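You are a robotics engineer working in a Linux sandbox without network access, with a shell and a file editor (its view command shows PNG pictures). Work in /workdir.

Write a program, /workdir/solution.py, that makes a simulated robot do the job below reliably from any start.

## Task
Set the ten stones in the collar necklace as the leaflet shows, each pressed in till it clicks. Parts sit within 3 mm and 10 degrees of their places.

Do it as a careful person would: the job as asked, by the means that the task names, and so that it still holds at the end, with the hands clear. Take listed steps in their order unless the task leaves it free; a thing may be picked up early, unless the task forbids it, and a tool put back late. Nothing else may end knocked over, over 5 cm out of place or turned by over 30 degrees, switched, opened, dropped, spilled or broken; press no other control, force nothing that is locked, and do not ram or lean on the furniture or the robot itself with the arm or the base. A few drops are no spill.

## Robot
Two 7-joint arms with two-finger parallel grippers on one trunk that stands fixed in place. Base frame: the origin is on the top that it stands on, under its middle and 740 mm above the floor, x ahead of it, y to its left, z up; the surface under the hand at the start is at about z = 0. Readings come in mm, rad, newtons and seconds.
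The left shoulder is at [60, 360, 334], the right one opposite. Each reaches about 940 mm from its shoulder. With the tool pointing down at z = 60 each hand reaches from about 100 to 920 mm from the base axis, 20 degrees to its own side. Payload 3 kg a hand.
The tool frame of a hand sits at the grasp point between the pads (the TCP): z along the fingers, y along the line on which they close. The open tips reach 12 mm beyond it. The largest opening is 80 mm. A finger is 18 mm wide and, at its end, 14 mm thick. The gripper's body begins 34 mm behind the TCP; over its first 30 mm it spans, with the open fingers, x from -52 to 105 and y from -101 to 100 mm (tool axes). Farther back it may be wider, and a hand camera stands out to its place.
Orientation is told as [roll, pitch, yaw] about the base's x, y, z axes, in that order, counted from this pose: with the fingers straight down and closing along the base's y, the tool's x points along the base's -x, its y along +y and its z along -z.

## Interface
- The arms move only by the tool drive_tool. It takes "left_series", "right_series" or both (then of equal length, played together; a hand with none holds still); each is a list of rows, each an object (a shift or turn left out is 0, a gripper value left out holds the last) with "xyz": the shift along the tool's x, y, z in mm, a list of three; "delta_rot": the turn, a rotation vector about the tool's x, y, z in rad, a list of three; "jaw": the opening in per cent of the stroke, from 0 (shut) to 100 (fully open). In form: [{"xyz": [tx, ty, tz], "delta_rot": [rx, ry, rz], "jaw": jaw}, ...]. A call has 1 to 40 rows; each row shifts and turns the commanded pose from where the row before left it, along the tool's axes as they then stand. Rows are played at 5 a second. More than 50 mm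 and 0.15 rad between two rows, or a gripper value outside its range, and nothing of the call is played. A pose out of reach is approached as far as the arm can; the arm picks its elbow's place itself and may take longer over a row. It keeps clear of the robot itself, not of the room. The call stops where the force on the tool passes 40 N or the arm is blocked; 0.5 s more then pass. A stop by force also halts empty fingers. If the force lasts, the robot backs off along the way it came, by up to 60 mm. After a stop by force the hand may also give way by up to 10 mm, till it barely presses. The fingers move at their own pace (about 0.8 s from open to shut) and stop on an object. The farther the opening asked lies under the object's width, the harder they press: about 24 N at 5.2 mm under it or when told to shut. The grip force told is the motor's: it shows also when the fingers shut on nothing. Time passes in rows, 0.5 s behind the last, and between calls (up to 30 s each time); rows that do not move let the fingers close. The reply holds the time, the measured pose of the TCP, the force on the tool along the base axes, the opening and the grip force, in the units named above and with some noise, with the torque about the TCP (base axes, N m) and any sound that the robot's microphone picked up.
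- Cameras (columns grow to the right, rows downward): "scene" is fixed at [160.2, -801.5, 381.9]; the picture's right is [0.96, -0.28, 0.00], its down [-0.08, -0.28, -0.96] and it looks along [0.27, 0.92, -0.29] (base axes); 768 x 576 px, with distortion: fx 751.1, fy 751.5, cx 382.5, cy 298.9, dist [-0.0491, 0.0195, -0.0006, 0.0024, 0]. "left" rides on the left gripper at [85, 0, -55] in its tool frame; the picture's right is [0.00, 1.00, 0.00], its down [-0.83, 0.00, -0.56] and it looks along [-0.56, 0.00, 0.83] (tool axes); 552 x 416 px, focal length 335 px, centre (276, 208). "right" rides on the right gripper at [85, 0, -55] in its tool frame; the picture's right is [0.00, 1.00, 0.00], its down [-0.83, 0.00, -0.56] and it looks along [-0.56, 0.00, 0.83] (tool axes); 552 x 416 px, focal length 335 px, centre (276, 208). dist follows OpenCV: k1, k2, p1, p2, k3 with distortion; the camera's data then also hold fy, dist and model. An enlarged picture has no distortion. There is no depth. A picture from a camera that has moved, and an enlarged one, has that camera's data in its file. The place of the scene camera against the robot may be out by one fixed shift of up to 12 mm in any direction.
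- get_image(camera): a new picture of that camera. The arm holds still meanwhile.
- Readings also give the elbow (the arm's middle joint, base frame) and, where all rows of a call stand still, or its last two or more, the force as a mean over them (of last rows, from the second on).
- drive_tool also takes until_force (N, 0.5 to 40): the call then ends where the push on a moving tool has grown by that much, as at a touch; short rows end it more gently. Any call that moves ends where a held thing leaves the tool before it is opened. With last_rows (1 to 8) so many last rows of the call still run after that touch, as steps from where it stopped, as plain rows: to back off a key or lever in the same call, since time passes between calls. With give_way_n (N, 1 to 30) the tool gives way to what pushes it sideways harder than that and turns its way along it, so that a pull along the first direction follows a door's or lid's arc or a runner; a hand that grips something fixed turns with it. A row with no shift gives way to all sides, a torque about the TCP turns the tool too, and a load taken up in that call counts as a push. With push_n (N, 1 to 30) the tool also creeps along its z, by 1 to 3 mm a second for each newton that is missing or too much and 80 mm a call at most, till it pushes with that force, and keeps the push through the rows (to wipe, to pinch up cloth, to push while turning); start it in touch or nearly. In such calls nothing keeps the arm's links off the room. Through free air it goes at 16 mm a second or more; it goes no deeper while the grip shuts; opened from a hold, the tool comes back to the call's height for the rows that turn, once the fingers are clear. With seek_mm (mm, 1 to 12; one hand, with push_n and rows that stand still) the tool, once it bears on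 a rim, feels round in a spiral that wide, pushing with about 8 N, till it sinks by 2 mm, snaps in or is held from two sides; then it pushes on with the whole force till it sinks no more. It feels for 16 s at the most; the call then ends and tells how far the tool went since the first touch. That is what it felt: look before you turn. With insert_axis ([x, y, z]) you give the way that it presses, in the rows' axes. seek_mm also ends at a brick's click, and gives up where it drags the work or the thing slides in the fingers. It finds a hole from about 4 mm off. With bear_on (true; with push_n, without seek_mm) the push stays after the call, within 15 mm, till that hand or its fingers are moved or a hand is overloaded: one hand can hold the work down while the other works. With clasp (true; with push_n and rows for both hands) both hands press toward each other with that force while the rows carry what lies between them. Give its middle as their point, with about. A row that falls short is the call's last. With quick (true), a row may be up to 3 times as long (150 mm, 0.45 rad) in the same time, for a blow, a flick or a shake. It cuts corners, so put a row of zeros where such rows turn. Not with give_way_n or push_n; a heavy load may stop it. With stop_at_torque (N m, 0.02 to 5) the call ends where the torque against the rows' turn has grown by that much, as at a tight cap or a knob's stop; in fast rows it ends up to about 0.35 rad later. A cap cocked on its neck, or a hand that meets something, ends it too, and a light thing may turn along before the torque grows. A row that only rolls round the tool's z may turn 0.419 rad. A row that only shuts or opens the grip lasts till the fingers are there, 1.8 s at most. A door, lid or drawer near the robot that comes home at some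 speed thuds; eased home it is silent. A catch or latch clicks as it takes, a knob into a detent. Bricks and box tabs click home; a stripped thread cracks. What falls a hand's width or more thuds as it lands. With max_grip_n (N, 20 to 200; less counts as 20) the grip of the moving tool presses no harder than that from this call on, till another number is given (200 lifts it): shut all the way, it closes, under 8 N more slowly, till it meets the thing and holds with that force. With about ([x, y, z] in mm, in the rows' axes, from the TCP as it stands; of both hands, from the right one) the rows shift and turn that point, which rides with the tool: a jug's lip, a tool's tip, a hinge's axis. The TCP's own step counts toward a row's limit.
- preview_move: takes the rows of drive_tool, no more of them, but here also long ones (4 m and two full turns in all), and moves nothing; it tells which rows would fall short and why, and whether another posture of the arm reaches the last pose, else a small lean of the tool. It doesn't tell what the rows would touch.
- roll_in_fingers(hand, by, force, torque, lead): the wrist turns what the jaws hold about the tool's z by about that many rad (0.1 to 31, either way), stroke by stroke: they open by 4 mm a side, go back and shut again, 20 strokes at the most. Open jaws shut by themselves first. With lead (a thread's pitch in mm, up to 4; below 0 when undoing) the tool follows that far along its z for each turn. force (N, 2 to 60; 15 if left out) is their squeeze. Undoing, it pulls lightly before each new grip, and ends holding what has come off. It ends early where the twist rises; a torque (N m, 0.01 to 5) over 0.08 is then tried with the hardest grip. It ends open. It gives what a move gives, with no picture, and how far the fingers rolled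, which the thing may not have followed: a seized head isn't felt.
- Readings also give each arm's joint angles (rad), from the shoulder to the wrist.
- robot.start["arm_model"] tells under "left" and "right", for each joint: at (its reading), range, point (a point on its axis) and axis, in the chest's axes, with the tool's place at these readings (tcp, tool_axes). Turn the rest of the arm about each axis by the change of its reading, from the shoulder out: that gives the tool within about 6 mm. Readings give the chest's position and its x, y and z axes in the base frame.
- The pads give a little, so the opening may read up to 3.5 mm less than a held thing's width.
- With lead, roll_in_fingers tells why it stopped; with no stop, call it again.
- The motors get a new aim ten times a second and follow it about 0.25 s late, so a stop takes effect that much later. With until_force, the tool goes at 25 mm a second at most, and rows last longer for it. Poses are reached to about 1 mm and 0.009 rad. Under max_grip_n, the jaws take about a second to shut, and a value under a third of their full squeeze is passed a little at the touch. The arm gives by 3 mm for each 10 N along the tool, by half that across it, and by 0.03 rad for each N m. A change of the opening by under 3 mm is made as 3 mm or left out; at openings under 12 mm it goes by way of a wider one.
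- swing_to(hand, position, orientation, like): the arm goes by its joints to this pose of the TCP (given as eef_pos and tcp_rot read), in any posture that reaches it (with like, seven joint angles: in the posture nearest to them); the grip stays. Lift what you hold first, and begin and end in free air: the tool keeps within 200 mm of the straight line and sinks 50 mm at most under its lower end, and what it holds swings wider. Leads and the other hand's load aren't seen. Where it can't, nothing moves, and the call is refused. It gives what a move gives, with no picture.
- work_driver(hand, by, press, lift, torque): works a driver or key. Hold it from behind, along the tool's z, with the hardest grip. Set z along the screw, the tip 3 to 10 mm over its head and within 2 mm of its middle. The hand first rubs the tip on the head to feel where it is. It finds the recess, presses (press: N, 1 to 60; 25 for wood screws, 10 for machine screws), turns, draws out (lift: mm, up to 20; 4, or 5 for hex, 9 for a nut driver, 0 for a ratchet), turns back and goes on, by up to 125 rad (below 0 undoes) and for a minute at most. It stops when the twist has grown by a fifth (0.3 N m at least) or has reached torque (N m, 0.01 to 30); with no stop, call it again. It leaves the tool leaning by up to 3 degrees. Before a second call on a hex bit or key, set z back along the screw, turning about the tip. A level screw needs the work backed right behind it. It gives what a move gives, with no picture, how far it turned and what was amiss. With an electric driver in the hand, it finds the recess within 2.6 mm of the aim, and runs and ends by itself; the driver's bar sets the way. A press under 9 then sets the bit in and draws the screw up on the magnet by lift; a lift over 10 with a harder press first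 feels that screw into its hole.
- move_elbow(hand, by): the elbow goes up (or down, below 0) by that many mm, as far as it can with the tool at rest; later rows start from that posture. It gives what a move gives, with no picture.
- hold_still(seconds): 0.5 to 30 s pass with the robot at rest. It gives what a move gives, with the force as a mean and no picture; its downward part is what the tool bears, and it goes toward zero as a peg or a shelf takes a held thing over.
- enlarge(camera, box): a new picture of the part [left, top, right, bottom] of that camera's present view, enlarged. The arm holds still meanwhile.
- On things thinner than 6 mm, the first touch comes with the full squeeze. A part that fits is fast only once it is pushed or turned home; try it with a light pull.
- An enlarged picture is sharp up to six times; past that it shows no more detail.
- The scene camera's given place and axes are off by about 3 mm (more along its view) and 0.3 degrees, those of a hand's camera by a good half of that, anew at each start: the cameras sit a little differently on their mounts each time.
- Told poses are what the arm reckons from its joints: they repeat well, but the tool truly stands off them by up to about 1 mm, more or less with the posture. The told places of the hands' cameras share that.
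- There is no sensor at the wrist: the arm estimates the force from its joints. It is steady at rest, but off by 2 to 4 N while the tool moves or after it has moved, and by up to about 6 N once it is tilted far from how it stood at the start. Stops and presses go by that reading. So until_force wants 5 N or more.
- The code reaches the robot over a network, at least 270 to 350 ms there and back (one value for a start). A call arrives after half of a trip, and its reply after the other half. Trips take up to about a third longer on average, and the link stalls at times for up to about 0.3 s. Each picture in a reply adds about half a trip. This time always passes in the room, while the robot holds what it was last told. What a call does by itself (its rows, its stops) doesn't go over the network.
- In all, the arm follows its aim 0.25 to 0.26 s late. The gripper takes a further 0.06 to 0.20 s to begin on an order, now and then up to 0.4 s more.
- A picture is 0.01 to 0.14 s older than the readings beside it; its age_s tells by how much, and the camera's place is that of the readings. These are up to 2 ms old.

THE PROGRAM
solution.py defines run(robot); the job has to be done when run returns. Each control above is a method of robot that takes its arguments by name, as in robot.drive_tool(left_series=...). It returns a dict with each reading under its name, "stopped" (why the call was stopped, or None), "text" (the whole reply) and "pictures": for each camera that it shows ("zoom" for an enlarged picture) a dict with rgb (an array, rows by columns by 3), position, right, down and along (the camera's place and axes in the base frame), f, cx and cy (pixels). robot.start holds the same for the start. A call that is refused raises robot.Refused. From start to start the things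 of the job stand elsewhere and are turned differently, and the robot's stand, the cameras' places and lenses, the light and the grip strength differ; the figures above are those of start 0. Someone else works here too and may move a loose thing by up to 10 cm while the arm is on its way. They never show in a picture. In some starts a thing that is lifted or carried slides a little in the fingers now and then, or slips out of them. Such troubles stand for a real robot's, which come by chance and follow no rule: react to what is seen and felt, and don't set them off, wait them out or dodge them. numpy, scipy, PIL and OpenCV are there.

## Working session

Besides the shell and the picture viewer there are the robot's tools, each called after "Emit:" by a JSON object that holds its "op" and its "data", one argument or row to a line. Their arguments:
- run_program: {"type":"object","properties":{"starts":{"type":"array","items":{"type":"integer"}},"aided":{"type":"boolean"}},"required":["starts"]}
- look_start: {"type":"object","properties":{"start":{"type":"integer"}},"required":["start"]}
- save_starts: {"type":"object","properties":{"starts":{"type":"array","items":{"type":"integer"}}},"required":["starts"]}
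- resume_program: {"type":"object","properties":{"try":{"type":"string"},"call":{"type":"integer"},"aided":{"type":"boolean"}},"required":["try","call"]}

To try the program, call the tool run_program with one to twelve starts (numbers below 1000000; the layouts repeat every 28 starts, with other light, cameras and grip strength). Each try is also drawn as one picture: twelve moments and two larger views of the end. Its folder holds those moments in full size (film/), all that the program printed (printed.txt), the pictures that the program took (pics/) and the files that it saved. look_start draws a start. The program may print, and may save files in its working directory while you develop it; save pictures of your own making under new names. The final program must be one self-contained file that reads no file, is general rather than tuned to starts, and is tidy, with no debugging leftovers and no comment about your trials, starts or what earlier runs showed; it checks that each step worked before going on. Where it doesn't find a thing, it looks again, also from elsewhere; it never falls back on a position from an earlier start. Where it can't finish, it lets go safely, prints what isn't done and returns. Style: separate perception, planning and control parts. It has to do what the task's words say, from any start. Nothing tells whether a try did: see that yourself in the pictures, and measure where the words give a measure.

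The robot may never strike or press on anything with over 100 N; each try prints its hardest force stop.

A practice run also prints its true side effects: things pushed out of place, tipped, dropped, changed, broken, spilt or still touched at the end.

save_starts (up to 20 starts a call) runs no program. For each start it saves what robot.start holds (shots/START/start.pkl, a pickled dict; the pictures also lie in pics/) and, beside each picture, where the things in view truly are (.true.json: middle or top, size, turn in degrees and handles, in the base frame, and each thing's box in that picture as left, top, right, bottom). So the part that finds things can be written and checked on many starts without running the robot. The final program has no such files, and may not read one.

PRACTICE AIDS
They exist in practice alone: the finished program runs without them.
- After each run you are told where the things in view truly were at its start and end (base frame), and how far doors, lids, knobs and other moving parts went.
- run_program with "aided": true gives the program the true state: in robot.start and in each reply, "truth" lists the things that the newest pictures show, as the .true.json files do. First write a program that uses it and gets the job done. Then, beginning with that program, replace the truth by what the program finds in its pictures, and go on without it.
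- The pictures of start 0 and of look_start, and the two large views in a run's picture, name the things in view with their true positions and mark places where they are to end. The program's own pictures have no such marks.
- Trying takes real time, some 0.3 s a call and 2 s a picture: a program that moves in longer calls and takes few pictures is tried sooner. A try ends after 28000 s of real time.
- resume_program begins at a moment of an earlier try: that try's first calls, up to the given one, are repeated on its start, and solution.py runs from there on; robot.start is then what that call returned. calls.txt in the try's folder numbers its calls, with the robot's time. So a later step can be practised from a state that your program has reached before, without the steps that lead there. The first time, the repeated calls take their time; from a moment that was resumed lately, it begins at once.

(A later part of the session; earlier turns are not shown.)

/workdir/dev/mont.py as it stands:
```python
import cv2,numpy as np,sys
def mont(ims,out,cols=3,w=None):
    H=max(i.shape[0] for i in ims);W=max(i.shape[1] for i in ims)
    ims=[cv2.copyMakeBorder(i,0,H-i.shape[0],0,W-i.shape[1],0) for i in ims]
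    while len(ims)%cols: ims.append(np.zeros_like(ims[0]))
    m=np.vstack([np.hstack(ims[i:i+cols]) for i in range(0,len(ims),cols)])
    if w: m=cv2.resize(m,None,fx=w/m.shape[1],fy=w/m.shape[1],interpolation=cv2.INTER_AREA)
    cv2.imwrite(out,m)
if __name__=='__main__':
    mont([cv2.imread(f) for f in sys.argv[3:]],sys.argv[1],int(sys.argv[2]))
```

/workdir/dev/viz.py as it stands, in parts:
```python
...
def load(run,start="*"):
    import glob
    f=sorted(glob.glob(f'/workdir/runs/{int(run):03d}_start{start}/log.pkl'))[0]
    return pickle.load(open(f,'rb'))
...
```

View /workdir/dev/a.png

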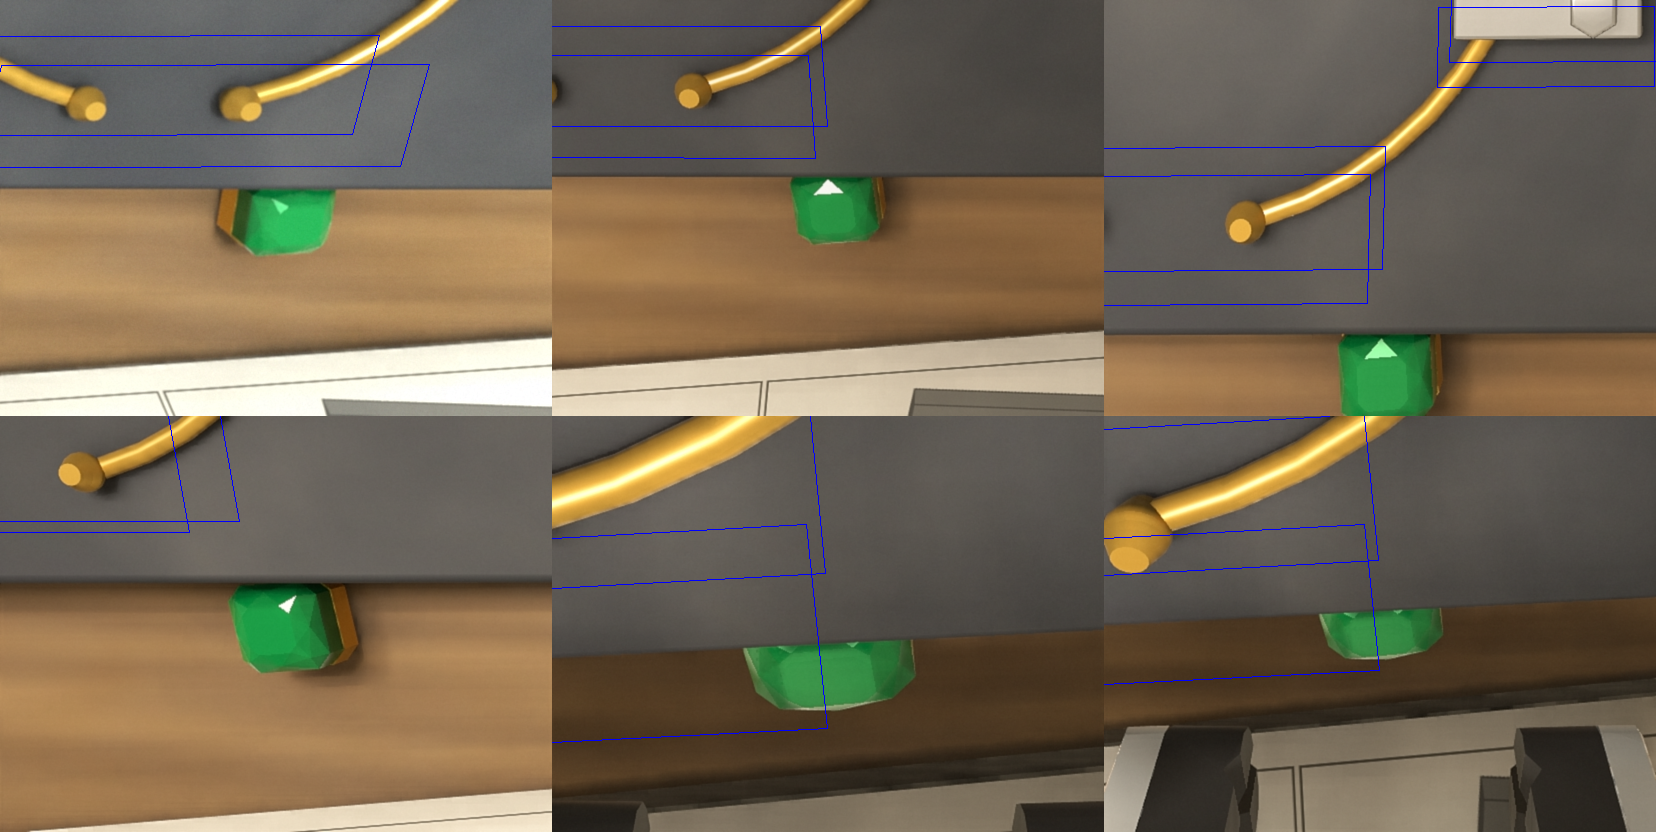

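```bash
cd /workdir && grep -v -e '####' runs/013_start14/printed.txt | sed -n '/\[139 /,/\[160 /p' | cut -c1-170; grep -v -e '####' runs/013_start9/printed.txt | sed -n '/\[ 98 /,/\[114 /p' | cut -c1-170; awk '$2>136 && $2<158' runs/013_start9/calls.txt; cd dev; cat > t7.py <<'E'
from viz import *
D=load(13,9)
for e in D['log']:
    if 98<e['n']<116:
        r=e['reading'];print(e['n'],e['who'][-2:],r['t'],'L',r['left_eef_pos'],r['left_tcp_rot'],r['left_joint angles'],r['left_elbow'])
E
python3 t7.py; grep -h ' held ' ../runs/013*/printed.txt | awk '{print}' | cut -c13-80 | sort | head -150 | awk 'NR%3==0'
```

```text
[139   202] seated left pink stone [-0.45 -0.03  0.59] [ 0.2 -0.1  0.9] 0.96 0.99
[139   202] ----- right pink stone
[141   209] grip 5 left [ 303.36 -223.33   18.4     0.      0.     -1.35] 16.4 1.85 4
[143   215] lying pink [ 301.7 -223.9    0. ] 27.2 0.03 fine [-0.   0.1  0.1] [-0.  0.  0.] 0.86
[147   221] gap 15.7 width 16.4 force 23.7
[149   225] held pink [1.35 0.8  0.79] [-0.3  0.4 -0. ] [0.92 0.92 0.92]
right pink stone: the pink stone cannot be set as it sits in the fingers
[157   239] grip 0 left [334.52  60.74  38.4    0.     0.    -1.05] 16.4 -0.01 4
[159   241] lying pink [333.8  60.4  20.1] 15.0 0.04 fine [-0.1  0.1  0. ] [-0.  -0.  -0.1] 0.83
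[161   241] lying blue [ 264.6 -172.    -0.7] 11.4 2.53 fine [ 0.5  1.5 -0. ] [-0.  0.  3.] 0.5
[164   248] gap 15.4 width 16.4 force 23.9
[166   251] held pink [1.41 0.09 0.51] [-0.5 -0.4  0.8] [0.94 0.94 0.94]
[168   254] held pink [-0.05  0.25 -0.2 ] [ 0.1 -0.2 -0.3] [0.92 0.93 0.82]
[169   254] hover collar [0.03 0.   0.05] 0.52
[172   258] entry [226.78  23.99  41.56  -0.01   0.01  -0.27] lag [ 0.22 -0.49  0.34] short 1.44 [-0.18 -0.19] [-0.6, 2.0, 5.2]
[173   260]    >>  snap
[173   260] press 5.5 0.24 [-0.08  0.21] [-2.1, 4.4, 16.1] snap
[177   265] seated right pink stone [-0.67  0.25  0.96] [-0.   0.3 -0.4] 0.99 0.95
[177   265] ----- left green stone
[178   267] grip 0 left [ 206.09 -118.     18.4     0.      0.     -1.66] 21.2 2.28 4
[180   270] lying green [ 204.6 -118.    -0.2] 39.8 0.08 fine [-0.  0. -0.] [ 0.1  0.  -0.3] 0.82
[182   270] lying blue [ 265.2 -171.3   -0.6] -8.5 0.83 fine [-0.1 -0.   0. ] [ 0.1 -0.  -0.8] 1.0
[185   278] gap 20.2 width 21.2 force 24.2
[187   283] held green [ 1.35  1.1  -0.28] [-0.2 -0.2 -0.4] [0.9 0.9 0.9]
[189   286] held green [0.11 0.27 0.26] [ 0.1 -0.   0.3] [0.88 0.88 0.88]
[190   286] hover collar [ 0.19  0.28 -0.06] 0.6
[193   290] entry [264.6   96.19  41.65  -0.    -0.     0.79] lag [ 0.   -0.09  0.35] short 1.25 [0.1  0.21] [0.8, 0.3, 5.8]
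[194   292]    >>  snap
[194   292] press 5.5 0.25 [0.   0.31] [-1.1, 3.8, 17.6] snap
[198   297] seated left green stone [ 0.12  0.33 -0.01] [0.  0.1 0.3] 0.88 1.0
[198   297] ----- right green stone
[199   299] grip 0 left [358.83 377.42  18.4    0.     0.     0.63] 21.2 1.96 4
[201   305] lying green [359.1 377.9  -0.1] -8.5 0.05 fine [-0.  0.  0.] [ 0.  -0.1 -0.1] 0.88
[205   311] gap 20.2 width 21.2 force 23.7
[207   315] held green [0.37 1.28 0.22] [ 0.  -0.6 -0.1] [0.89 0.86 0.88]
[209   318] held green [ 0.32 -0.95 -1.58] [-1.   1.1 -0.2] [0.85 0.88 0.31]
[210   318] hover collar [-0.11 -0.1  -0.18] 0.6
[213   323] entry [264.82  22.87  43.25  -0.01  -0.02  -0.78] lag [-0.52  0.33  0.55] short 0.25 [ 0.38 -0.37] [2.8, -1.3, 0.6]
[214   325]    >>  snap
[214   325] press 5.5 -1.35 [ 0.68 -0.77] [2.1, -1.1, 10.9] snap
[218   330] seated right green stone [-0.42  0.22  0.65] [ 0.3  0.3 -0. ] 0.89 0.99
[218   330] ----- left yellow stone
[220   335] grip 0 left [330.9  231.3   18.4    0.     0.    -0.44] 16.4 0.87 4
[222   338] lying yellow [329.7 231.9   0.3] 23.8 0.72 fine [ 1.  -0.5  0. ] [ 0.  -0.  -4.1] 0.91
[226   344] gap 15.4 width 16.4 force 24.0
[228   347] held yellow [0.79 0.35 0.28] [-0.2 -0.  -0.1] [0.94 0.29 0.3 ]
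[230   350] held yellow [-0.6  -0.29 -0.32] [ 0.  -0.3 -0.2] [0.88 0.31 0.26]
[231   350] hover collar [ 0.02  0.04 -0.18] 0.8
[234   355] entry [318.64 143.41  41.37   0.     0.    -0.26] lag [ 0.26 -0.21  0.03] short 1.33 [ 0.06 -0.01] [0.2, 0.5, 2.9]
[235   356]    >>  snap
[235   356] press 5.5 0.43 [-0.34 -0.21] [-3.4, 2.2, 17.7] snap
[239   361] seated left yellow stone [-0.47  0.3   0.59] [ 0.   0.  -0.1] 1.0 0.97
[239   361] ----- right yellow stone
[243   371] grip 0 right [ 369.74 -189.17   18.4     0.      0.      0.83] 16.4 0.03 4
[245   374] lying yellow [ 368.4 -189.9    0.2] 2.4 0.57 fine [0.6 0.8 0. ] [-0.  -0.  -0.1] 0.9
[249   381] gap 15.4 width 16.4 force 24.0
[251   385] held yellow [ 0.22 -0.09  0.54] [ 0.3 -0.2 -0.4] [0.9  0.31 0.42]
[253   388] held yellow [-0.21  0.1   0.07] [-0.1  0.  -0.6] [0.94 0.36 0.36]
[254   388] hover collar [ 0.17 -0.08 -0.01] 0.82
[257   392] entry [319.62 -23.26  40.89  -0.     0.01   0.28] lag [ 0.18 -0.04  0.31] short 1.51 [0.18 0.16] [0.1, -1.2, 5.2]
[258   394]    >>  snap
[258   394] press 5.5 0.61 [-0.12  0.06] [-3.4, -4.9, 14.8] snap
[262   399] seated right yellow stone [-0.28 -0.22  0.54] [ 0.1 -0.3  0.6] 0.94 0.98
[262   399] ----- left blue stone
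[263   401]    pv  would fall short: row 4, 5 (row 4: the arm would meet the robot's body; short by 28.0 mm and 0.175 
[263   401]    pv  would fall short: row 7, 8 (row 7: the arm would meet the robot's body; short by 29.0 mm and 0.0 ra
[263   401]    pv  would fall short: row 6, 7 (row 6: the arm would meet the robot's body; short by 13.0 mm and 0.0 ra
[263   401]    pv  would fall short: row 9, 10 (row 9: the arm would meet the robot's body; short by 13.0 mm and 0.0 r
[263   401]    pv  would fall short: row 4, 5 (row 4: the arm would meet the robot's body; short by 30.0 mm and 0.192 
[263   401]    pv  would fall short: row 7, 8 (row 7: the arm would meet the robot's body; short by 31.0 mm and 0.0 ra
[263   401]    pv  would fall short: row 6, 7 (row 6: the arm would meet the robot's body; short by 13.0 mm and 0.0 ra
[263   401]    pv  would fall short: row 9, 10 (row 9: the arm would meet the robot's body; short by 13.0 mm and 0.0 r
[263   401]    pv  would fall short: row 5, 6 (row 5: the arm would meet the robot's body; short by 28.0 mm and 0.227 
[263   401]    pv  would fall short: row 8, 9 (row 8: the arm would meet the robot's body; short by 31.0 mm and 0.0 ra
[263   401]    pv  would fall short: row 7, 8 (row 7: the arm would meet the robot's body; short by 13.0 mm and 0.0 ra
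[263   401]    pv  would fall short: row 10, 11 (row 10: the arm would meet the robot's body; short by 13.0 mm and 0.0
[263   401]    pv  would fall short: row 5, 6 (row 5: the arm would meet the robot's body; short by 27.0 mm and 0.192 
[263   401]    pv  would fall short: row 8, 9 (row 8: the arm would meet the robot's body; short by 31.0 mm and 0.0 ra
[263   401]    pv  would fall short: row 7, 8 (row 7: the arm would meet the robot's body; short by 13.0 mm and 0.0 ra
[263   401]    pv  would fall short: row 10, 11 (row 10: the arm would meet the robot's body; short by 13.0 mm and 0.0
[263   401]    pv  would fall short: row 4, 5 (row 4: the arm would meet the robot's body; short by 30.0 mm and 0.192 
[263   401]    pv  would fall short: row 7, 8 (row 7: the arm would meet the robot's body; short by 28.0 mm and 0.0 ra
[263   401]    pv  would fall short: row 6, 7 (row 6: the arm would meet the robot's body; short by 13.0 mm and 0.0 ra
[263   401]    pv  would fall short: row 9, 10 (row 9: the arm would meet the robot's body; short by 13.0 mm and 0.0 r
[263   401]    pv  would fall short: row 4, 5 (row 4: the arm would meet the robot's body; short by 26.0 mm and 0.14 r
[263   401]    pv  would fall short: row 7, 8 (row 7: the arm would meet the robot's body; short by 31.0 mm and 0.0 ra
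[263   401]    pv  would fall short: row 6, 7 (row 6: the arm would meet the robot's body; short by 24.0 mm and 0.0 ra
[263   401]    pv  would fall short: row 9, 10 (row 9: the arm would meet the robot's body; short by 24.0 mm and 0.0 r
[263   401]    pv  would fall short: row 4, 5 (row 4: the arm would meet the robot's body; short by 29.0 mm and 0.157 
[263   401]    pv  would fall short: row 7, 8 (row 7: the arm would meet the robot's body; short by 31.0 mm and 0.0 ra
[263   401]    pv  would fall short: row 6, 7 (row 6: the arm would meet the robot's body; short by 13.0 mm and 0.0 ra
[263   401]    pv  would fall short: row 9, 10 (row 9: the arm would meet the robot's body; short by 13.0 mm and 0.0 r
[263   401]    pv  would fall short: row 5, 6 (row 5: the arm would meet the robot's body; short by 30.0 mm and 0.244 
[263   401]    pv  would fall short: row 8, 9 (row 8: the arm would meet the robot's body; short by 27.0 mm and 0.0 ra
[263   401]    pv  would fall short: row 7, 8 (row 7: the arm would meet the robot's body; short by 21.0 mm and 0.0 ra
[263   401]    pv  would fall short: row 10, 11 (row 10: the arm would meet the robot's body; short by 21.0 mm and 0.0
[263   401]    pv  would fall short: row 5, 6 (row 5: the arm would meet the robot's body; short by 31.0 mm and 0.244 
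[263   401]    pv  would fall short: row 8, 9 (row 8: the arm would meet the robot's body; short by 29.0 mm and 0.0 ra
[263   401]    pv  would fall short: row 7, 8 (row 7: the arm would meet the robot's body; short by 13.0 mm and 0.0 ra
[263   401]    pv  would fall short: row 10, 11 (row 10: the arm would meet the robot's body; short by 13.0 mm and 0.0
[263   401]    pv  would fall short: row 3, 4 (row 3: the arm would meet the robot's body; short by 62.0 mm and 0.0 ra
[263   401]    pv  would fall short: row 4, 5 (row 4: the arm would meet the robot's body; short by 65.0 mm and 0.0 ra
[263   401]    pv  would fall short: row 5, 6 (row 5: the arm would meet the robot's body; short by 33.0 mm and 0.0 ra
[263   401]    pv  would fall short: row 6, 7 (row 6: the arm would meet the robot's body; short by 33.0 mm and 0.0 ra
[263   401]    pv  would fall short: row 3, 4 (row 3: the arm would meet the robot's body; short by 47.0 mm and 0.227 
[263   401]    pv  would fall short: row 6, 7 (row 6: the arm would meet the robot's body; short by 28.0 mm and 0.0 ra
[263   401]    pv  would fall short: row 5, 6 (row 5: the arm would meet the robot's body; short by 37.0 mm and 0.0 ra
[263   401]    pv  would fall short: row 8, 9 (row 8: the arm would meet the robot's body; short by 37.0 mm and 0.0 ra
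[263   401]    pv  would fall short: row 3, 4 (row 3: the arm would meet the robot's body; short by 46.0 mm and 0.035 
[263   401]    pv  would fall short: row 4, 5 (row 4: the arm would meet the robot's body; short by 49.0 mm and 0.0 ra
[263   401]    pv  would fall short: row 5, 6 (row 5: the arm would meet the other arm; short by 76.0 mm and 0.0 rad; 
[263   401]    pv  would fall short: row 6, 7 (row 6: the arm would meet the other arm; short by 70.0 mm and 0.0 rad; 
[263   401]    pv  would fall short: row 3, 4 (row 3: the arm would meet the robot's body; short by 28.0 mm and 0.14 r
[263   401]    pv  would fall short: row 6, 7 (row 6: the arm would meet the robot's body; short by 28.0 mm and 0.0 ra
[263   401]    pv  would fall short: row 5, 6 (row 5: the arm would meet the robot's body; short by 24.0 mm and 0.0 ra
[263   401]    pv  would fall short: row 8, 9 (row 8: the arm would meet the robot's body; short by 24.0 mm and 0.0 ra
[263   401]    pv  would fall short: row 6, 7 (row 6: the arm would meet the robot's body; short by 26.0 mm and 0.244 
[263   401]    pv  would fall short: row 9, 10 (row 9: the arm would meet the robot's body; short by 68.0 mm and 0.0 r
[263   401]    pv  would fall short: row 7, 8, 9 (row 7: the arm would meet the other arm; short by 10.0 mm and 0.087 
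[263   401]    pv  would fall short: row 10, 11, 12 (row 10: the arm would meet the other arm; short by 20.0 mm and 0.
[263   401]    pv  would fall short: row 3, 4 (row 3: the arm would meet the robot's body; short by 44.0 mm and 0.017 
[263   401]    pv  would fall short: row 4, 5 (row 4: the arm would meet the robot's body; short by 44.0 mm and 0.0 ra
[263   401]    pv  would fall short: row 5, 6 (row 5: the arm would meet the robot's body; short by 24.0 mm and 0.0 ra
[263   401]    pv  would fall short: row 6, 7 (row 6: the arm would meet the robot's body; short by 24.0 mm and 0.0 ra
[263   401]    pv  would fall short: row 6, 7 (row 6: the arm would meet the robot's body; short by 28.0 mm and 0.244 
[263   401]    pv  would fall short: row 9, 10 (row 9: the arm would meet the robot's body; short by 50.0 mm and 0.0 r
[263   401]    pv  would fall short: row 7, 8, 9 (row 7: the arm would meet the other arm; short by 10.0 mm and 0.087 
[263   401]    pv  would fall short: row 10, 11, 12 (row 10: the arm would meet the other arm; short by 20.0 mm and 0.
[263   401]    pv  would fall short: row 3, 4 (row 3: the arm would meet the robot's body; short by 73.0 mm and 0.035 
[263   401]    pv  would fall short: row 4, 5 (row 4: the arm would meet the robot's body; short by 77.0 mm and 0.0 ra
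[263   401]    pv  would fall short: row 4, 5, 6 (row 4: the arm would meet the other arm; short by 24.0 mm and 0.017 
[263   401]    pv  would fall short: row 5, 6, 7 (row 5: the arm would meet the other arm; short by 25.0 mm and 0.0 ra
[263   401]    pv  would fall short: row 3, 4 (row 3: the arm would meet the robot's body; short by 79.0 mm and 0.07 r
[263   401]    pv  would fall short: row 4, 5 (row 4: the arm would meet the robot's body; short by 82.0 mm and 0.0 ra
[263   401]    pv  would fall short: row 4, 5, 6 (row 4: the arm would meet the other arm; short by 26.0 mm and 0.017 
[263   401]    pv  would fall short: row 5, 6, 7 (row 5: the arm would meet the other arm; short by 27.0 mm and 0.0 ra
[263   401]    pv  would fall short: row 3, 4 (row 3: the arm would meet the robot's body; short by 85.0 mm and 0.192 
[263   401]    pv  would fall short: row 5, 6 (row 5: the arm would meet the robot's body; short by 82.0 mm and 0.0 ra
[263   401]    pv  would fall short: row 4, 5, 6 (row 4: the arm would meet the other arm; short by 33.0 mm and 0.07 r
[263   401]    pv  would fall short: row 6, 7, 8 (row 6: the arm would meet the other arm; short by 33.0 mm and 0.0 ra
[263   401]    pv  would fall short: row 3, 4 (row 3: the arm would meet the robot's body; short by 81.0 mm and 0.262 
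[263   401]    pv  would fall short: row 5, 6 (row 5: the arm would meet the robot's body; short by 72.0 mm and 0.0 ra
[263   401]    pv  would fall short: row 4, 5, 6 (row 4: the arm would meet the other arm; short by 27.0 mm and 0.087 
[263   401]    pv  would fall short: row 6, 7, 8 (row 6: the arm would meet the other arm; short by 24.0 mm and 0.0 ra
[263   401]    pv  would fall short: row 7, 8, 9 (row 7: the arm would meet the robot's body; short by 39.0 mm and 0.5
[263   401]    pv  would fall short: row 11, 12 (row 11: the arm would meet the robot's body; short by 44.0 mm and 0.0
[263   401]    pv  would fall short: row 9, 10, 11 (row 9: the arm would meet the other arm; short by 15.0 mm and 0.19
[263   401]    pv  would fall short: row 12, 13, 14 (row 12: the arm would meet the other arm; short by 13.0 mm and 0.
[263   401]    pv  would fall short: row 6, 7, 8 (row 6: the arm would meet the robot's body; short by 18.0 mm and 0.1
[263   401]    pv  would fall short: row 10, 11 (row 10: the arm would meet the robot's body; short by 84.0 mm and 0.0
[263   401]    pv  would fall short: row 8, 9, 10 (row 8: the arm would meet the other arm; short by 32.0 mm and 0.367
[263   401]    pv  would fall short: row 11, 12, 13 (row 11: the arm would meet the other arm; short by 33.0 mm and 0.
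[263   401]    pv  would fall short: row 3, 4 (row 3: the arm would meet the robot's body; short by 84.0 mm and 0.14 r
< truncated lines 154-1584 >
...ld meet the robot's body; short by 22.0 mm and 0.2
[263   401]    pv  would fall short: row 10, 11 (row 10: the arm would meet the robot's body; short by 80.0 mm and 0.0
[263   401]    pv  would fall short: row 8, 9, 10 (row 8: the arm would meet the other arm; short by 32.0 mm and 0.384
[263   401]    pv  would fall short: row 11, 12, 13 (row 11: the arm would meet the other arm; short by 31.0 mm and 0.
[263   401]    pv  would fall short: row 6, 7, 8 (row 6: the arm would meet the robot's body; short by 13.0 mm and 0.1
[263   401]    pv  would fall short: row 10, 11 (row 10: the arm would meet the robot's body; short by 85.0 mm and 0.0
[263   401]    pv  would fall short: row 8, 9, 10 (row 8: the arm would meet the other arm; short by 30.0 mm and 0.332
[263   401]    pv  would fall short: row 11, 12, 13 (row 11: the arm would meet the other arm; short by 33.0 mm and 0.
[263   401]    pv  would fall short: row 6, 7 (row 6: the arm would meet the robot's body; short by 36.0 mm and 0.332 
[263   401]    pv  would fall short: row 9, 10 (row 9: the arm would meet the robot's body; short by 78.0 mm and 0.0 r
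[263   401]    pv  would fall short: row 7, 8, 9 (row 7: the arm would meet the other arm; short by 15.0 mm and 0.14 r
[263   401]    pv  would fall short: row 10, 11, 12 (row 10: the arm would meet the other arm; short by 20.0 mm and 0.
[263   401]    pv  would fall short: row 3, 4 (row 3: the arm would meet the robot's body; short by 74.0 mm and 0.14 r
[263   401]    pv  would fall short: row 5, 6 (row 5: the arm would meet the robot's body; short by 84.0 mm and 0.0 ra
[263   401]    pv  would fall short: row 4, 5, 6 (row 4: the arm would meet the other arm; short by 28.0 mm and 0.052 
[263   401]    pv  would fall short: row 6, 7, 8 (row 6: the arm would meet the other arm; short by 27.0 mm and 0.0 ra
[263   401]    pv  would fall short: row 3, 4 (row 3: the arm would meet the robot's body; short by 78.0 mm and 0.279 
[263   401]    pv  would fall short: row 5, 6 (row 5: the arm would meet the robot's body; short by 62.0 mm and 0.0 ra
[263   401]    pv  would fall short: row 4, 5, 6 (row 4: the arm would meet the other arm; short by 20.0 mm and 0.07 r
[263   401]    pv  would fall short: row 6, 7, 8 (row 6: the arm would meet the other arm; short by 21.0 mm and 0.0 ra
[263   401]    pv  would fall short: row 7, 8, 9 (row 7: the arm would meet the robot's body; short by 36.0 mm and 0.4
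[263   401]    pv  would fall short: row 11, 12 (row 11: the arm would meet the robot's body; short by 65.0 mm and 0.0
[263   401]    pv  would fall short: row 9, 10, 11 (row 9: the arm would meet the other arm; short by 32.0 mm and 0.40
[263   401]    pv  would fall short: row 12, 13, 14 (row 12: the arm would meet the other arm; short by 17.0 mm and 0.
[263   401]    pv  would fall short: row 6, 7 (row 6: the arm would meet the robot's body; short by 50.0 mm and 0.506 
[263   401]    pv  would fall short: row 9, 10 (row 9: the arm would meet the robot's body; short by 85.0 mm and 0.0 r
[263   401]    pv  would fall short: row 7, 8, 9 (row 7: the arm would meet the other arm; short by 21.0 mm and 0.209 
[263   401]    pv  would fall short: row 10, 11, 12 (row 10: the arm would meet the other arm; short by 33.0 mm and 0.
[263   401]    pv  would fall short: row 3, 4 (row 3: the arm would meet the robot's body; short by 73.0 mm and 0.035 
[263   401]    pv  would fall short: row 4, 5 (row 4: the arm would meet the robot's body; short by 80.0 mm and 0.0 ra
[263   401]    pv  would fall short: row 4, 5, 6 (row 4: the arm would meet the other arm; short by 20.0 mm and 0.017 
[263   401]    pv  would fall short: row 5, 6, 7 (row 5: the arm would meet the other arm; short by 31.0 mm and 0.0 ra
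[263   401]    pv  would fall short: row 3, 4 (row 3: the arm would meet the robot's body; short by 69.0 mm and 0.105 
[263   401]    pv  would fall short: row 4, 5 (row 4: the arm would meet the robot's body; short by 78.0 mm and 0.0 ra
[263   401]    pv  would fall short: row 4, 5, 6 (row 4: the arm would meet the other arm; short by 33.0 mm and 0.052 
[263   401]    pv  would fall short: row 5, 6, 7 (row 5: the arm would meet the other arm; short by 30.0 mm and 0.0 ra
[263   401]    pv  would fall short: row 3, 4 (row 3: the arm would meet the robot's body; short by 80.0 mm and 0.052 
[263   401]    pv  would fall short: row 4, 5 (row 4: the arm would meet the robot's body; short by 88.0 mm and 0.0 ra
[263   401]    pv  would fall short: row 4, 5, 6 (row 4: the arm would meet the other arm; short by 32.0 mm and 0.017 
[263   401]    pv  would fall short: row 5, 6, 7 (row 5: the arm would meet the other arm; short by 31.0 mm and 0.0 ra
[263   401]    pv  would fall short: row 3, 4 (row 3: the arm would meet the robot's body; short by 49.0 mm and 0.035 
[263   401]    pv  would fall short: row 4, 5 (row 4: the arm would meet the robot's body; short by 53.0 mm and 0.0 ra
[263   401]    pv  would fall short: row 4, 5, 6 (row 4: the arm would meet the other arm; short by 20.0 mm and 0.017 
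[263   401]    pv  would fall short: row 5, 6, 7 (row 5: the arm would meet the other arm; short by 30.0 mm and 0.0 ra
[263   401]    pv  would fall short: row 3, 4 (row 3: the arm would meet the robot's body; short by 59.0 mm and 0.07 r
[263   401]    pv  would fall short: row 4, 5 (row 4: the arm would meet the robot's body; short by 66.0 mm and 0.0 ra
[263   401]    pv  would fall short: row 4, 5, 6 (row 4: the arm would meet the other arm; short by 20.0 mm and 0.017 
[263   401]    pv  would fall short: row 5, 6, 7 (row 5: the arm would meet the other arm; short by 31.0 mm and 0.0 ra
[263   401]    pv  would fall short: row 3, 4 (row 3: the arm would meet the robot's body; short by 78.0 mm and 0.14 r
[263   401]    pv  would fall short: row 5, 6 (row 5: the arm would meet the robot's body; short by 89.0 mm and 0.0 ra
[263   401]    pv  would fall short: row 4, 5, 6 (row 4: the arm would meet the other arm; short by 34.0 mm and 0.07 r
[263   401]    pv  would fall short: row 6, 7, 8 (row 6: the arm would meet the other arm; short by 40.0 mm and 0.0 ra
[263   401]    pv  would fall short: row 3, 4 (row 3: the arm would meet the robot's body; short by 62.0 mm and 0.035 
[263   401]    pv  would fall short: row 4, 5 (row 4: the arm would meet the robot's body; short by 66.0 mm and 0.0 ra
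[263   401]    pv  would fall short: row 4, 5, 6 (row 4: the arm would meet the other arm; short by 20.0 mm and 0.017 
[263   401]    pv  would fall short: row 5, 6, 7 (row 5: the arm would meet the other arm; short by 31.0 mm and 0.0 ra
left blue stone: no hand can get at the blue stone
[263   401] ----- right blue stone
[265   894] grip 0 left [ 265.02 -171.3    18.4     0.      0.     -1.47] 16.4 1.44 4
[267   899] lying blue [ 264.5 -171.2   -0.1] 20.7 0.04 fine [-0.   0.1  0.1] [-0.1  0.   0.1] 0.92
[271   906] gap 15.4 width 16.4 force 23.5
[273   909] held blue [1.05 0.78 0.42] [-0.2  0.3 -0.3] [0.92 0.92 0.92]
[275   912] held blue [ 0.4   0.41 -0.42] [0.1 0.2 0.7] [0.93 0.92 0.92]
[276   912] hover collar [ 0.23  0.18 -0.08] 0.81
[279   917] entry [287.05  -6.72  41.81   0.01  -0.    -0.27] lag [-0.25 -0.28  0.29] short 1.39 [-0.25 -0.48] [-0.2, 1.8, 1.8]
[280   919]    >>  snap
[280   919] press 5.5 0.09 [-0.15 -0.18] [-2.8, 6.7, 16.3] snap
[284   923] seated right blue stone [-0.21 -0.15  0.43] [-0.1 -0.1 -0.4] 0.96 0.94
not set: ['left blue stone']
[ 98   128] grip 0 left [ 100.42 -197.69   18.4     0.      0.     -1.93] 23.1 4.56 4
[100   132] lying red [ 100.4 -198.1   -0.2] 32.1 0.09 fine [-0.   0.1  0.1] [-0.1  0.2 -0.6] 0.9
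[104   138] gap 21.8 width 23.1 force 34.0
middle red stone: the left hand did not get to its place
[113   157] grip 0 left [383.15 -39.62  38.4    0.     0.    -1.05] 21.0 1.15 4
[115   160] lying red [383.8 -39.2  20. ] 121.4 0.06 fine [-0.   0.1  0.1] [-0.   0.2 -0.2] 0.95
[119   166] gap 19.7 width 21.0 force 33.8
[121   169] held red [ 0.12 -0.08  0.57] [ 0.1 -0.   0.1] [0.96 0.96 0.96 0.47 0.47]
[123   172] held red [ 0.13  0.12 -0.96] [0. 0. 0.] [0.93 0.93 0.46 0.38 0.42]
[124   172] hover collar [0.51 0.04 0.13] 0.79
[127   176] entry [308.06 -40.3   42.03   0.01   0.    -0.  ] lag [-0.36  0.3   0.27] short 0.47 [-0.16 -0.  ] [-0.8, 1.6, 2.7]
[128   178] press 5.5 0.27 [ 0.14 -0.4 ] [-3.6, 4.2, 14.3] 
[129   180]    >>  snap
[129   180] press 8.0 -0.63 [-0.16 -0.2 ] [-3.5, 7.5, 18.5] snap
[133   184] seated middle red stone [ 0.38 -0.11  0.37] [ 0.1 -0.2 -0.2] 0.95 0.98
[133   184] ----- left pink stone
[134   187] grip 0 left [ 184.83 -172.95   18.4     0.      0.     -1.38] 16.4 1.49 4
[138   190] lying pink [ 197.  -121.5    0. ] 0.7 0.06 fine [-0.1  0.2  0.1] [ 0.  -0.1  0.8] 0.83
left pink stone: the pink stone is no longer where it was
[140   195] grip 0 left [ 196.93 -121.35   18.4     0.      0.     -1.28] 16.4 1.08 4
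[142   197] lying pink [ 197.  -121.7   -0. ] 2.0 0.06 fine [-0.1  0.2  0.1] [-0.   0.  -0.1] 0.89
[147   204] gap 15.4 width 16.4 force 33.7
[149   207] held pink [-0.19  0.05  0.69] [-0.5 -0.3  1.7] [0.91 0.91 0.92]
[151   210] held pink [ 0.38 -0.24 -0.3 ] [ 0.2  0.2 -1.8] [0.91 0.91 0.86]
[152   210] hover collar [ 0.32 -0.13  0.03] 0.61
[155   215] entry [278.59  -4.3   41.23   0.     0.01  -0.26] lag [ 0.21 -0.1   0.57] short 1.47 [ 0.11 -0.5 ] [0.6, 3.8, 5.6]
[156   216]    >>  snap
[156   216] press 5.5 0.27 [-0.39 -0.1 ] [-1.4, 6.4, 14.8] snap
[160   221] seated left pink stone [-0.27 -0.06  0.85] [ 0.   0.1 -0.1] 0.97 0.95
[160   221] ----- right pink stone
[162   225] grip 0 left [455.89 208.45  18.4    0.     0.    -0.44] 17.0 0.25 4
[164   228] lying pink [456.5 208.9   0.1] 3.4 0.06 fine [-0.1  0.1  0.1] [-0.  -0.1  1. ] 0.93
[168   234] gap 15.6 width 17.0 force 33.6
[170   238] held pink [-0.45  0.02  0.33] [-0.1 -0.   0.1] [0.9  0.91 0.91]
[172   241] held pink [ 0.12  0.02 -0.33] [-0.1 -0.1 -0.2] [0.88 0.58 0.67]
[173   241] hover collar [ 0.56 -0.16  0.1 ] 0.65
[176   246] entry [279.59 -76.54  41.19  -0.     0.01   0.  ] lag [-0.29  0.04  0.31] short 1.21 [-0.19 -0.06] [1.1, 2.1, 2.0]
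[177   248] press 5.5 1.01 [-0.09 -0.16] [-1.4, 7.2, 14.5] 
[178   249]    >>  snap
[178   249] press 8.0 0.11 [-0.49  0.24] [-2.8, 9.4, 19.3] snap
[182   254] seated right pink stone [-0.22  0.05  1.12] [-0.2  0.2  0.3] 1.0 0.99
[182   254] ----- left green stone
[183   256] grip 4 left [ 305.84 -226.62   18.4     0.      0.     -1.18] 21.2 3.19 4
[185   259] lying green [ 305.6 -227.5   -0.1] -23.0 0.05 fine [-0.   0.1 -0. ] [ 0.1  0.1 -0. ] 0.84
[189   265] gap 19.9 width 21.2 force 34.1
[191   270] held green [ 0.26 -1.29  0.45] [-0.  -0.2  0.1] [0.9 0.9 0.9]
[193   273] held green [ 1.57  1.41 -1.88] [ 0.9  1.1 -0.5] [0.93 0.93 0.85]
[194   273] hover collar [0.27 0.35 0.07] 0.56
[198   278] entry [314.85  -3.47  43.36   0.02  -0.02   0.79] lag [ 0.65  0.27 -0.66] short 0.14 [0.85 0.67] [2.9, 1.9, -0.8]
[199   280] press 5.5 -0.56 [0.75 0.37] [1.9, 5.6, 12.5] 
[200   282]    >>  snap
[200   282] press 8.0 -1.46 [0.95 0.77] [0.8, 8.5, 16.4] snap
[204   286] seated left green stone [0.46 0.37 0.26] [ 0.4 -0.3  0.3] 0.9 1.0
[204   286] ----- right green stone
[206   290] grip 0 left [413.18 293.48  18.4    0.     0.    -0.48] 21.2 0.86 4
[208   294] lying green [413.8 293.5  -0.3] 17.8 0.09 fine [-0.1  0.1  0. ] [-0.1 -0.   0. ] 0.83
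[210   294] lying yellow [408.  296.6  -0.1] 29.2 1.62 fine [ 0.6  0.4 -0. ] [0.  0.  3.3] 0.18
Traceback (most recent call last):
  File "solution.py", line 1472, in run
    try: _run(_Rec(robot))
         ~~~~^^^^^^^^^^^^^
  File "solution.py", line 1434, in run
    setter.set_stone(bezel)
    ~~~~~~~~~~~~~~~~^^^^^^^
  File "solution.py", line 1421, in set_stone
    self.place(self.pick(stone, bezel), bezel)
               ~~~~~~~~~^^^^^^^^^^^^^^
  File "solution.py", line 1274, in pick
    self.bench.loose.remove(stone)
    ~~~~~~~~~~~~~~~~~~~~~~~^^^^^^^
ValueError: list.remove(x): x not in list

125 138.0 s drive_tool
126 138.3 s preview_move
127 143.5 s drive_tool
128 144.5 s swing_to
129 146.3 s drive_tool
130 146.7 s preview_move
131 149.5 s drive_tool
132 151.4 s drive_tool
133 152.6 s drive_tool
134 154.4 s drive_tool
135 155.8 s drive_tool
136 157.4 s drive_tool
137 157.7 s preview_move
100 ['confirm', 'close_up'] 131.8 L [101.4, -197.4, 44.5] [0.002, 0.0, -1.927] [1.152, 0.567, 0.314, 2.152, -0.375, 0.475, -0.169] [132.8, 134.0, 558.0]
101 ['look_around', 'picture'] 131.8 L [101.4, -197.4, 44.5] [0.002, 0.0, -1.927] [1.152, 0.567, 0.314, 2.152, -0.375, 0.475, -0.169] [132.8, 134.0, 558.0]
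115 ['confirm', 'close_up'] 159.7 L [383.0, -39.2, 64.1] [0.005, 0.0, -1.045] [0.745, 0.407, 0.129, 2.335, -0.141, 0.405, -0.052] [200.0, 217.0, 592.0]
held blue [ 0.4   0.41 -0.42] [0.1 0.2 0.7] [0.93 0.92 0.92]
held blue [ 1.35 -1.21 -0.14] [ 0.6 -0.5  0.4] [0.86 0.86 0.86]
held blue [-0.18 -0.15 -0.28] [ 0.6 -0.3  0.4] [0.92 0.93 0.91]
held blue [1.05 0.78 0.42] [-0.2  0.3 -0.3] [0.92 0.92 0.92]
held green [ 0.33 -1.14  0.89] [ 0.5 -1.   0.8] [0.93 0.93 0.94]
held green [ 1.26  0.25 -1.42] [-0.3  1.1 -0.4] [0.95 0.95 0.95]
held green [ 1.57  1.41 -1.88] [ 0.9  1.1 -0.5] [0.93 0.93 0.85]
held green [-0.14 -0.21 -0.09] [ 1.3  0.5 -0.1] [0.88 0.9  0.9 ]
held green [0.11 0.27 0.26] [ 0.1 -0.   0.3] [0.88 0.88 0.88]
held pink [ 0.03 -0.56 -0.08] [0.  0.1 0.2] [0.85 0.84 0.85]
held pink [ 0.12  0.06 -0.48] [0.4 0.3 0.1] [0.96 0.93 0.94]
held pink [ 0.5   0.47 -0.34] [ 0.  -0.  -0.2] [0.9  0.91 0.89]
held pink [ 1.46 -0.02 -0.12] [ 0.6  0.4 20.2] [0.93 0.93 0.94]
held pink [-0.05  0.25 -0.2 ] [ 0.1 -0.2 -0.3] [0.92 0.93 0.82]
held pink [-0.29  0.16  0.06] [-0.5 -0.1  9.2] [0.9  0.92 0.92]
held pink [-0.45  0.02  0.33] [-0.1 -0.   0.1] [0.9  0.91 0.91]
held pink [0.51 0.14 0.41] [-0.3 -0.4  0.6] [0.91 0.91 0.91]
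held pink [1.41 0.09 0.51] [-0.5 -0.4  0.8] [0.94 0.94 0.94]
held purple [ 0.52  0.18 -0.07] [ 0.  -0.1 -0.2] [0.86 0.83 0.83 0.3
held purple [ 1.04  0.16 -1.11] [ 0.  -0.   0.1] [0.94 0.94 0.94 0.5
held purple [-0.08 -0.1  -0.64] [-0.3  0.1 -0.6] [0.87 0.86 0.87 0.3
held purple [0.25 0.33 0.74] [ 0.1  0.  -0.2] [0.91 0.8  0.8  0.41 0
held red [ 0.08  0.17 -0.06] [ 0.2 -0.  -0.2] [0.97 0.97 0.97 0.49 0
held red [ 1.41 -0.74  0.33] [-0.2  0.3  1.3] [0.94 0.94 0.94 0.42 0
held red [-0.2   0.36  0.01] [ 0.2  0.1 -0. ] [0.94 0.94 0.94 0.39 0
held red [-0.42  0.55  0.57] [ 0.2  0.1 -0.2] [0.92 0.91 0.92 0.44 0
held red [-0.71  0.58  0.23] [ 0.1  0.1 -0.3] [0.91 0.91 0.91 0.41 0
held red [0.03 0.25 0.34] [-0.   0.2 -0.1] [0.94 0.94 0.94 0.46 0.94
held yellow [ 0.22 -0.09  0.54] [ 0.3 -0.2 -0.4] [0.9  0.31 0.42]
held yellow [ 0.77  0.18 -0.3 ] [-0.  -0.2 -0. ] [0.91 0.52 0.45]
held yellow [-0.12 -0.31 -0.35] [-0.1  0.1  0.2] [0.88 0.34 0.37]
held yellow [-0.19 -0.42 -0.47] [-0.3  0.2  0.3] [0.9  0.53 0.41]
held yellow [-0.25 -0.91 -0.13] [-0.4 -0.2 -0.9] [0.94 0.3  0.36]
held yellow [0.79 0.35 0.28] [-0.2 -0.  -0.1] [0.94 0.29 0.3 ]
```

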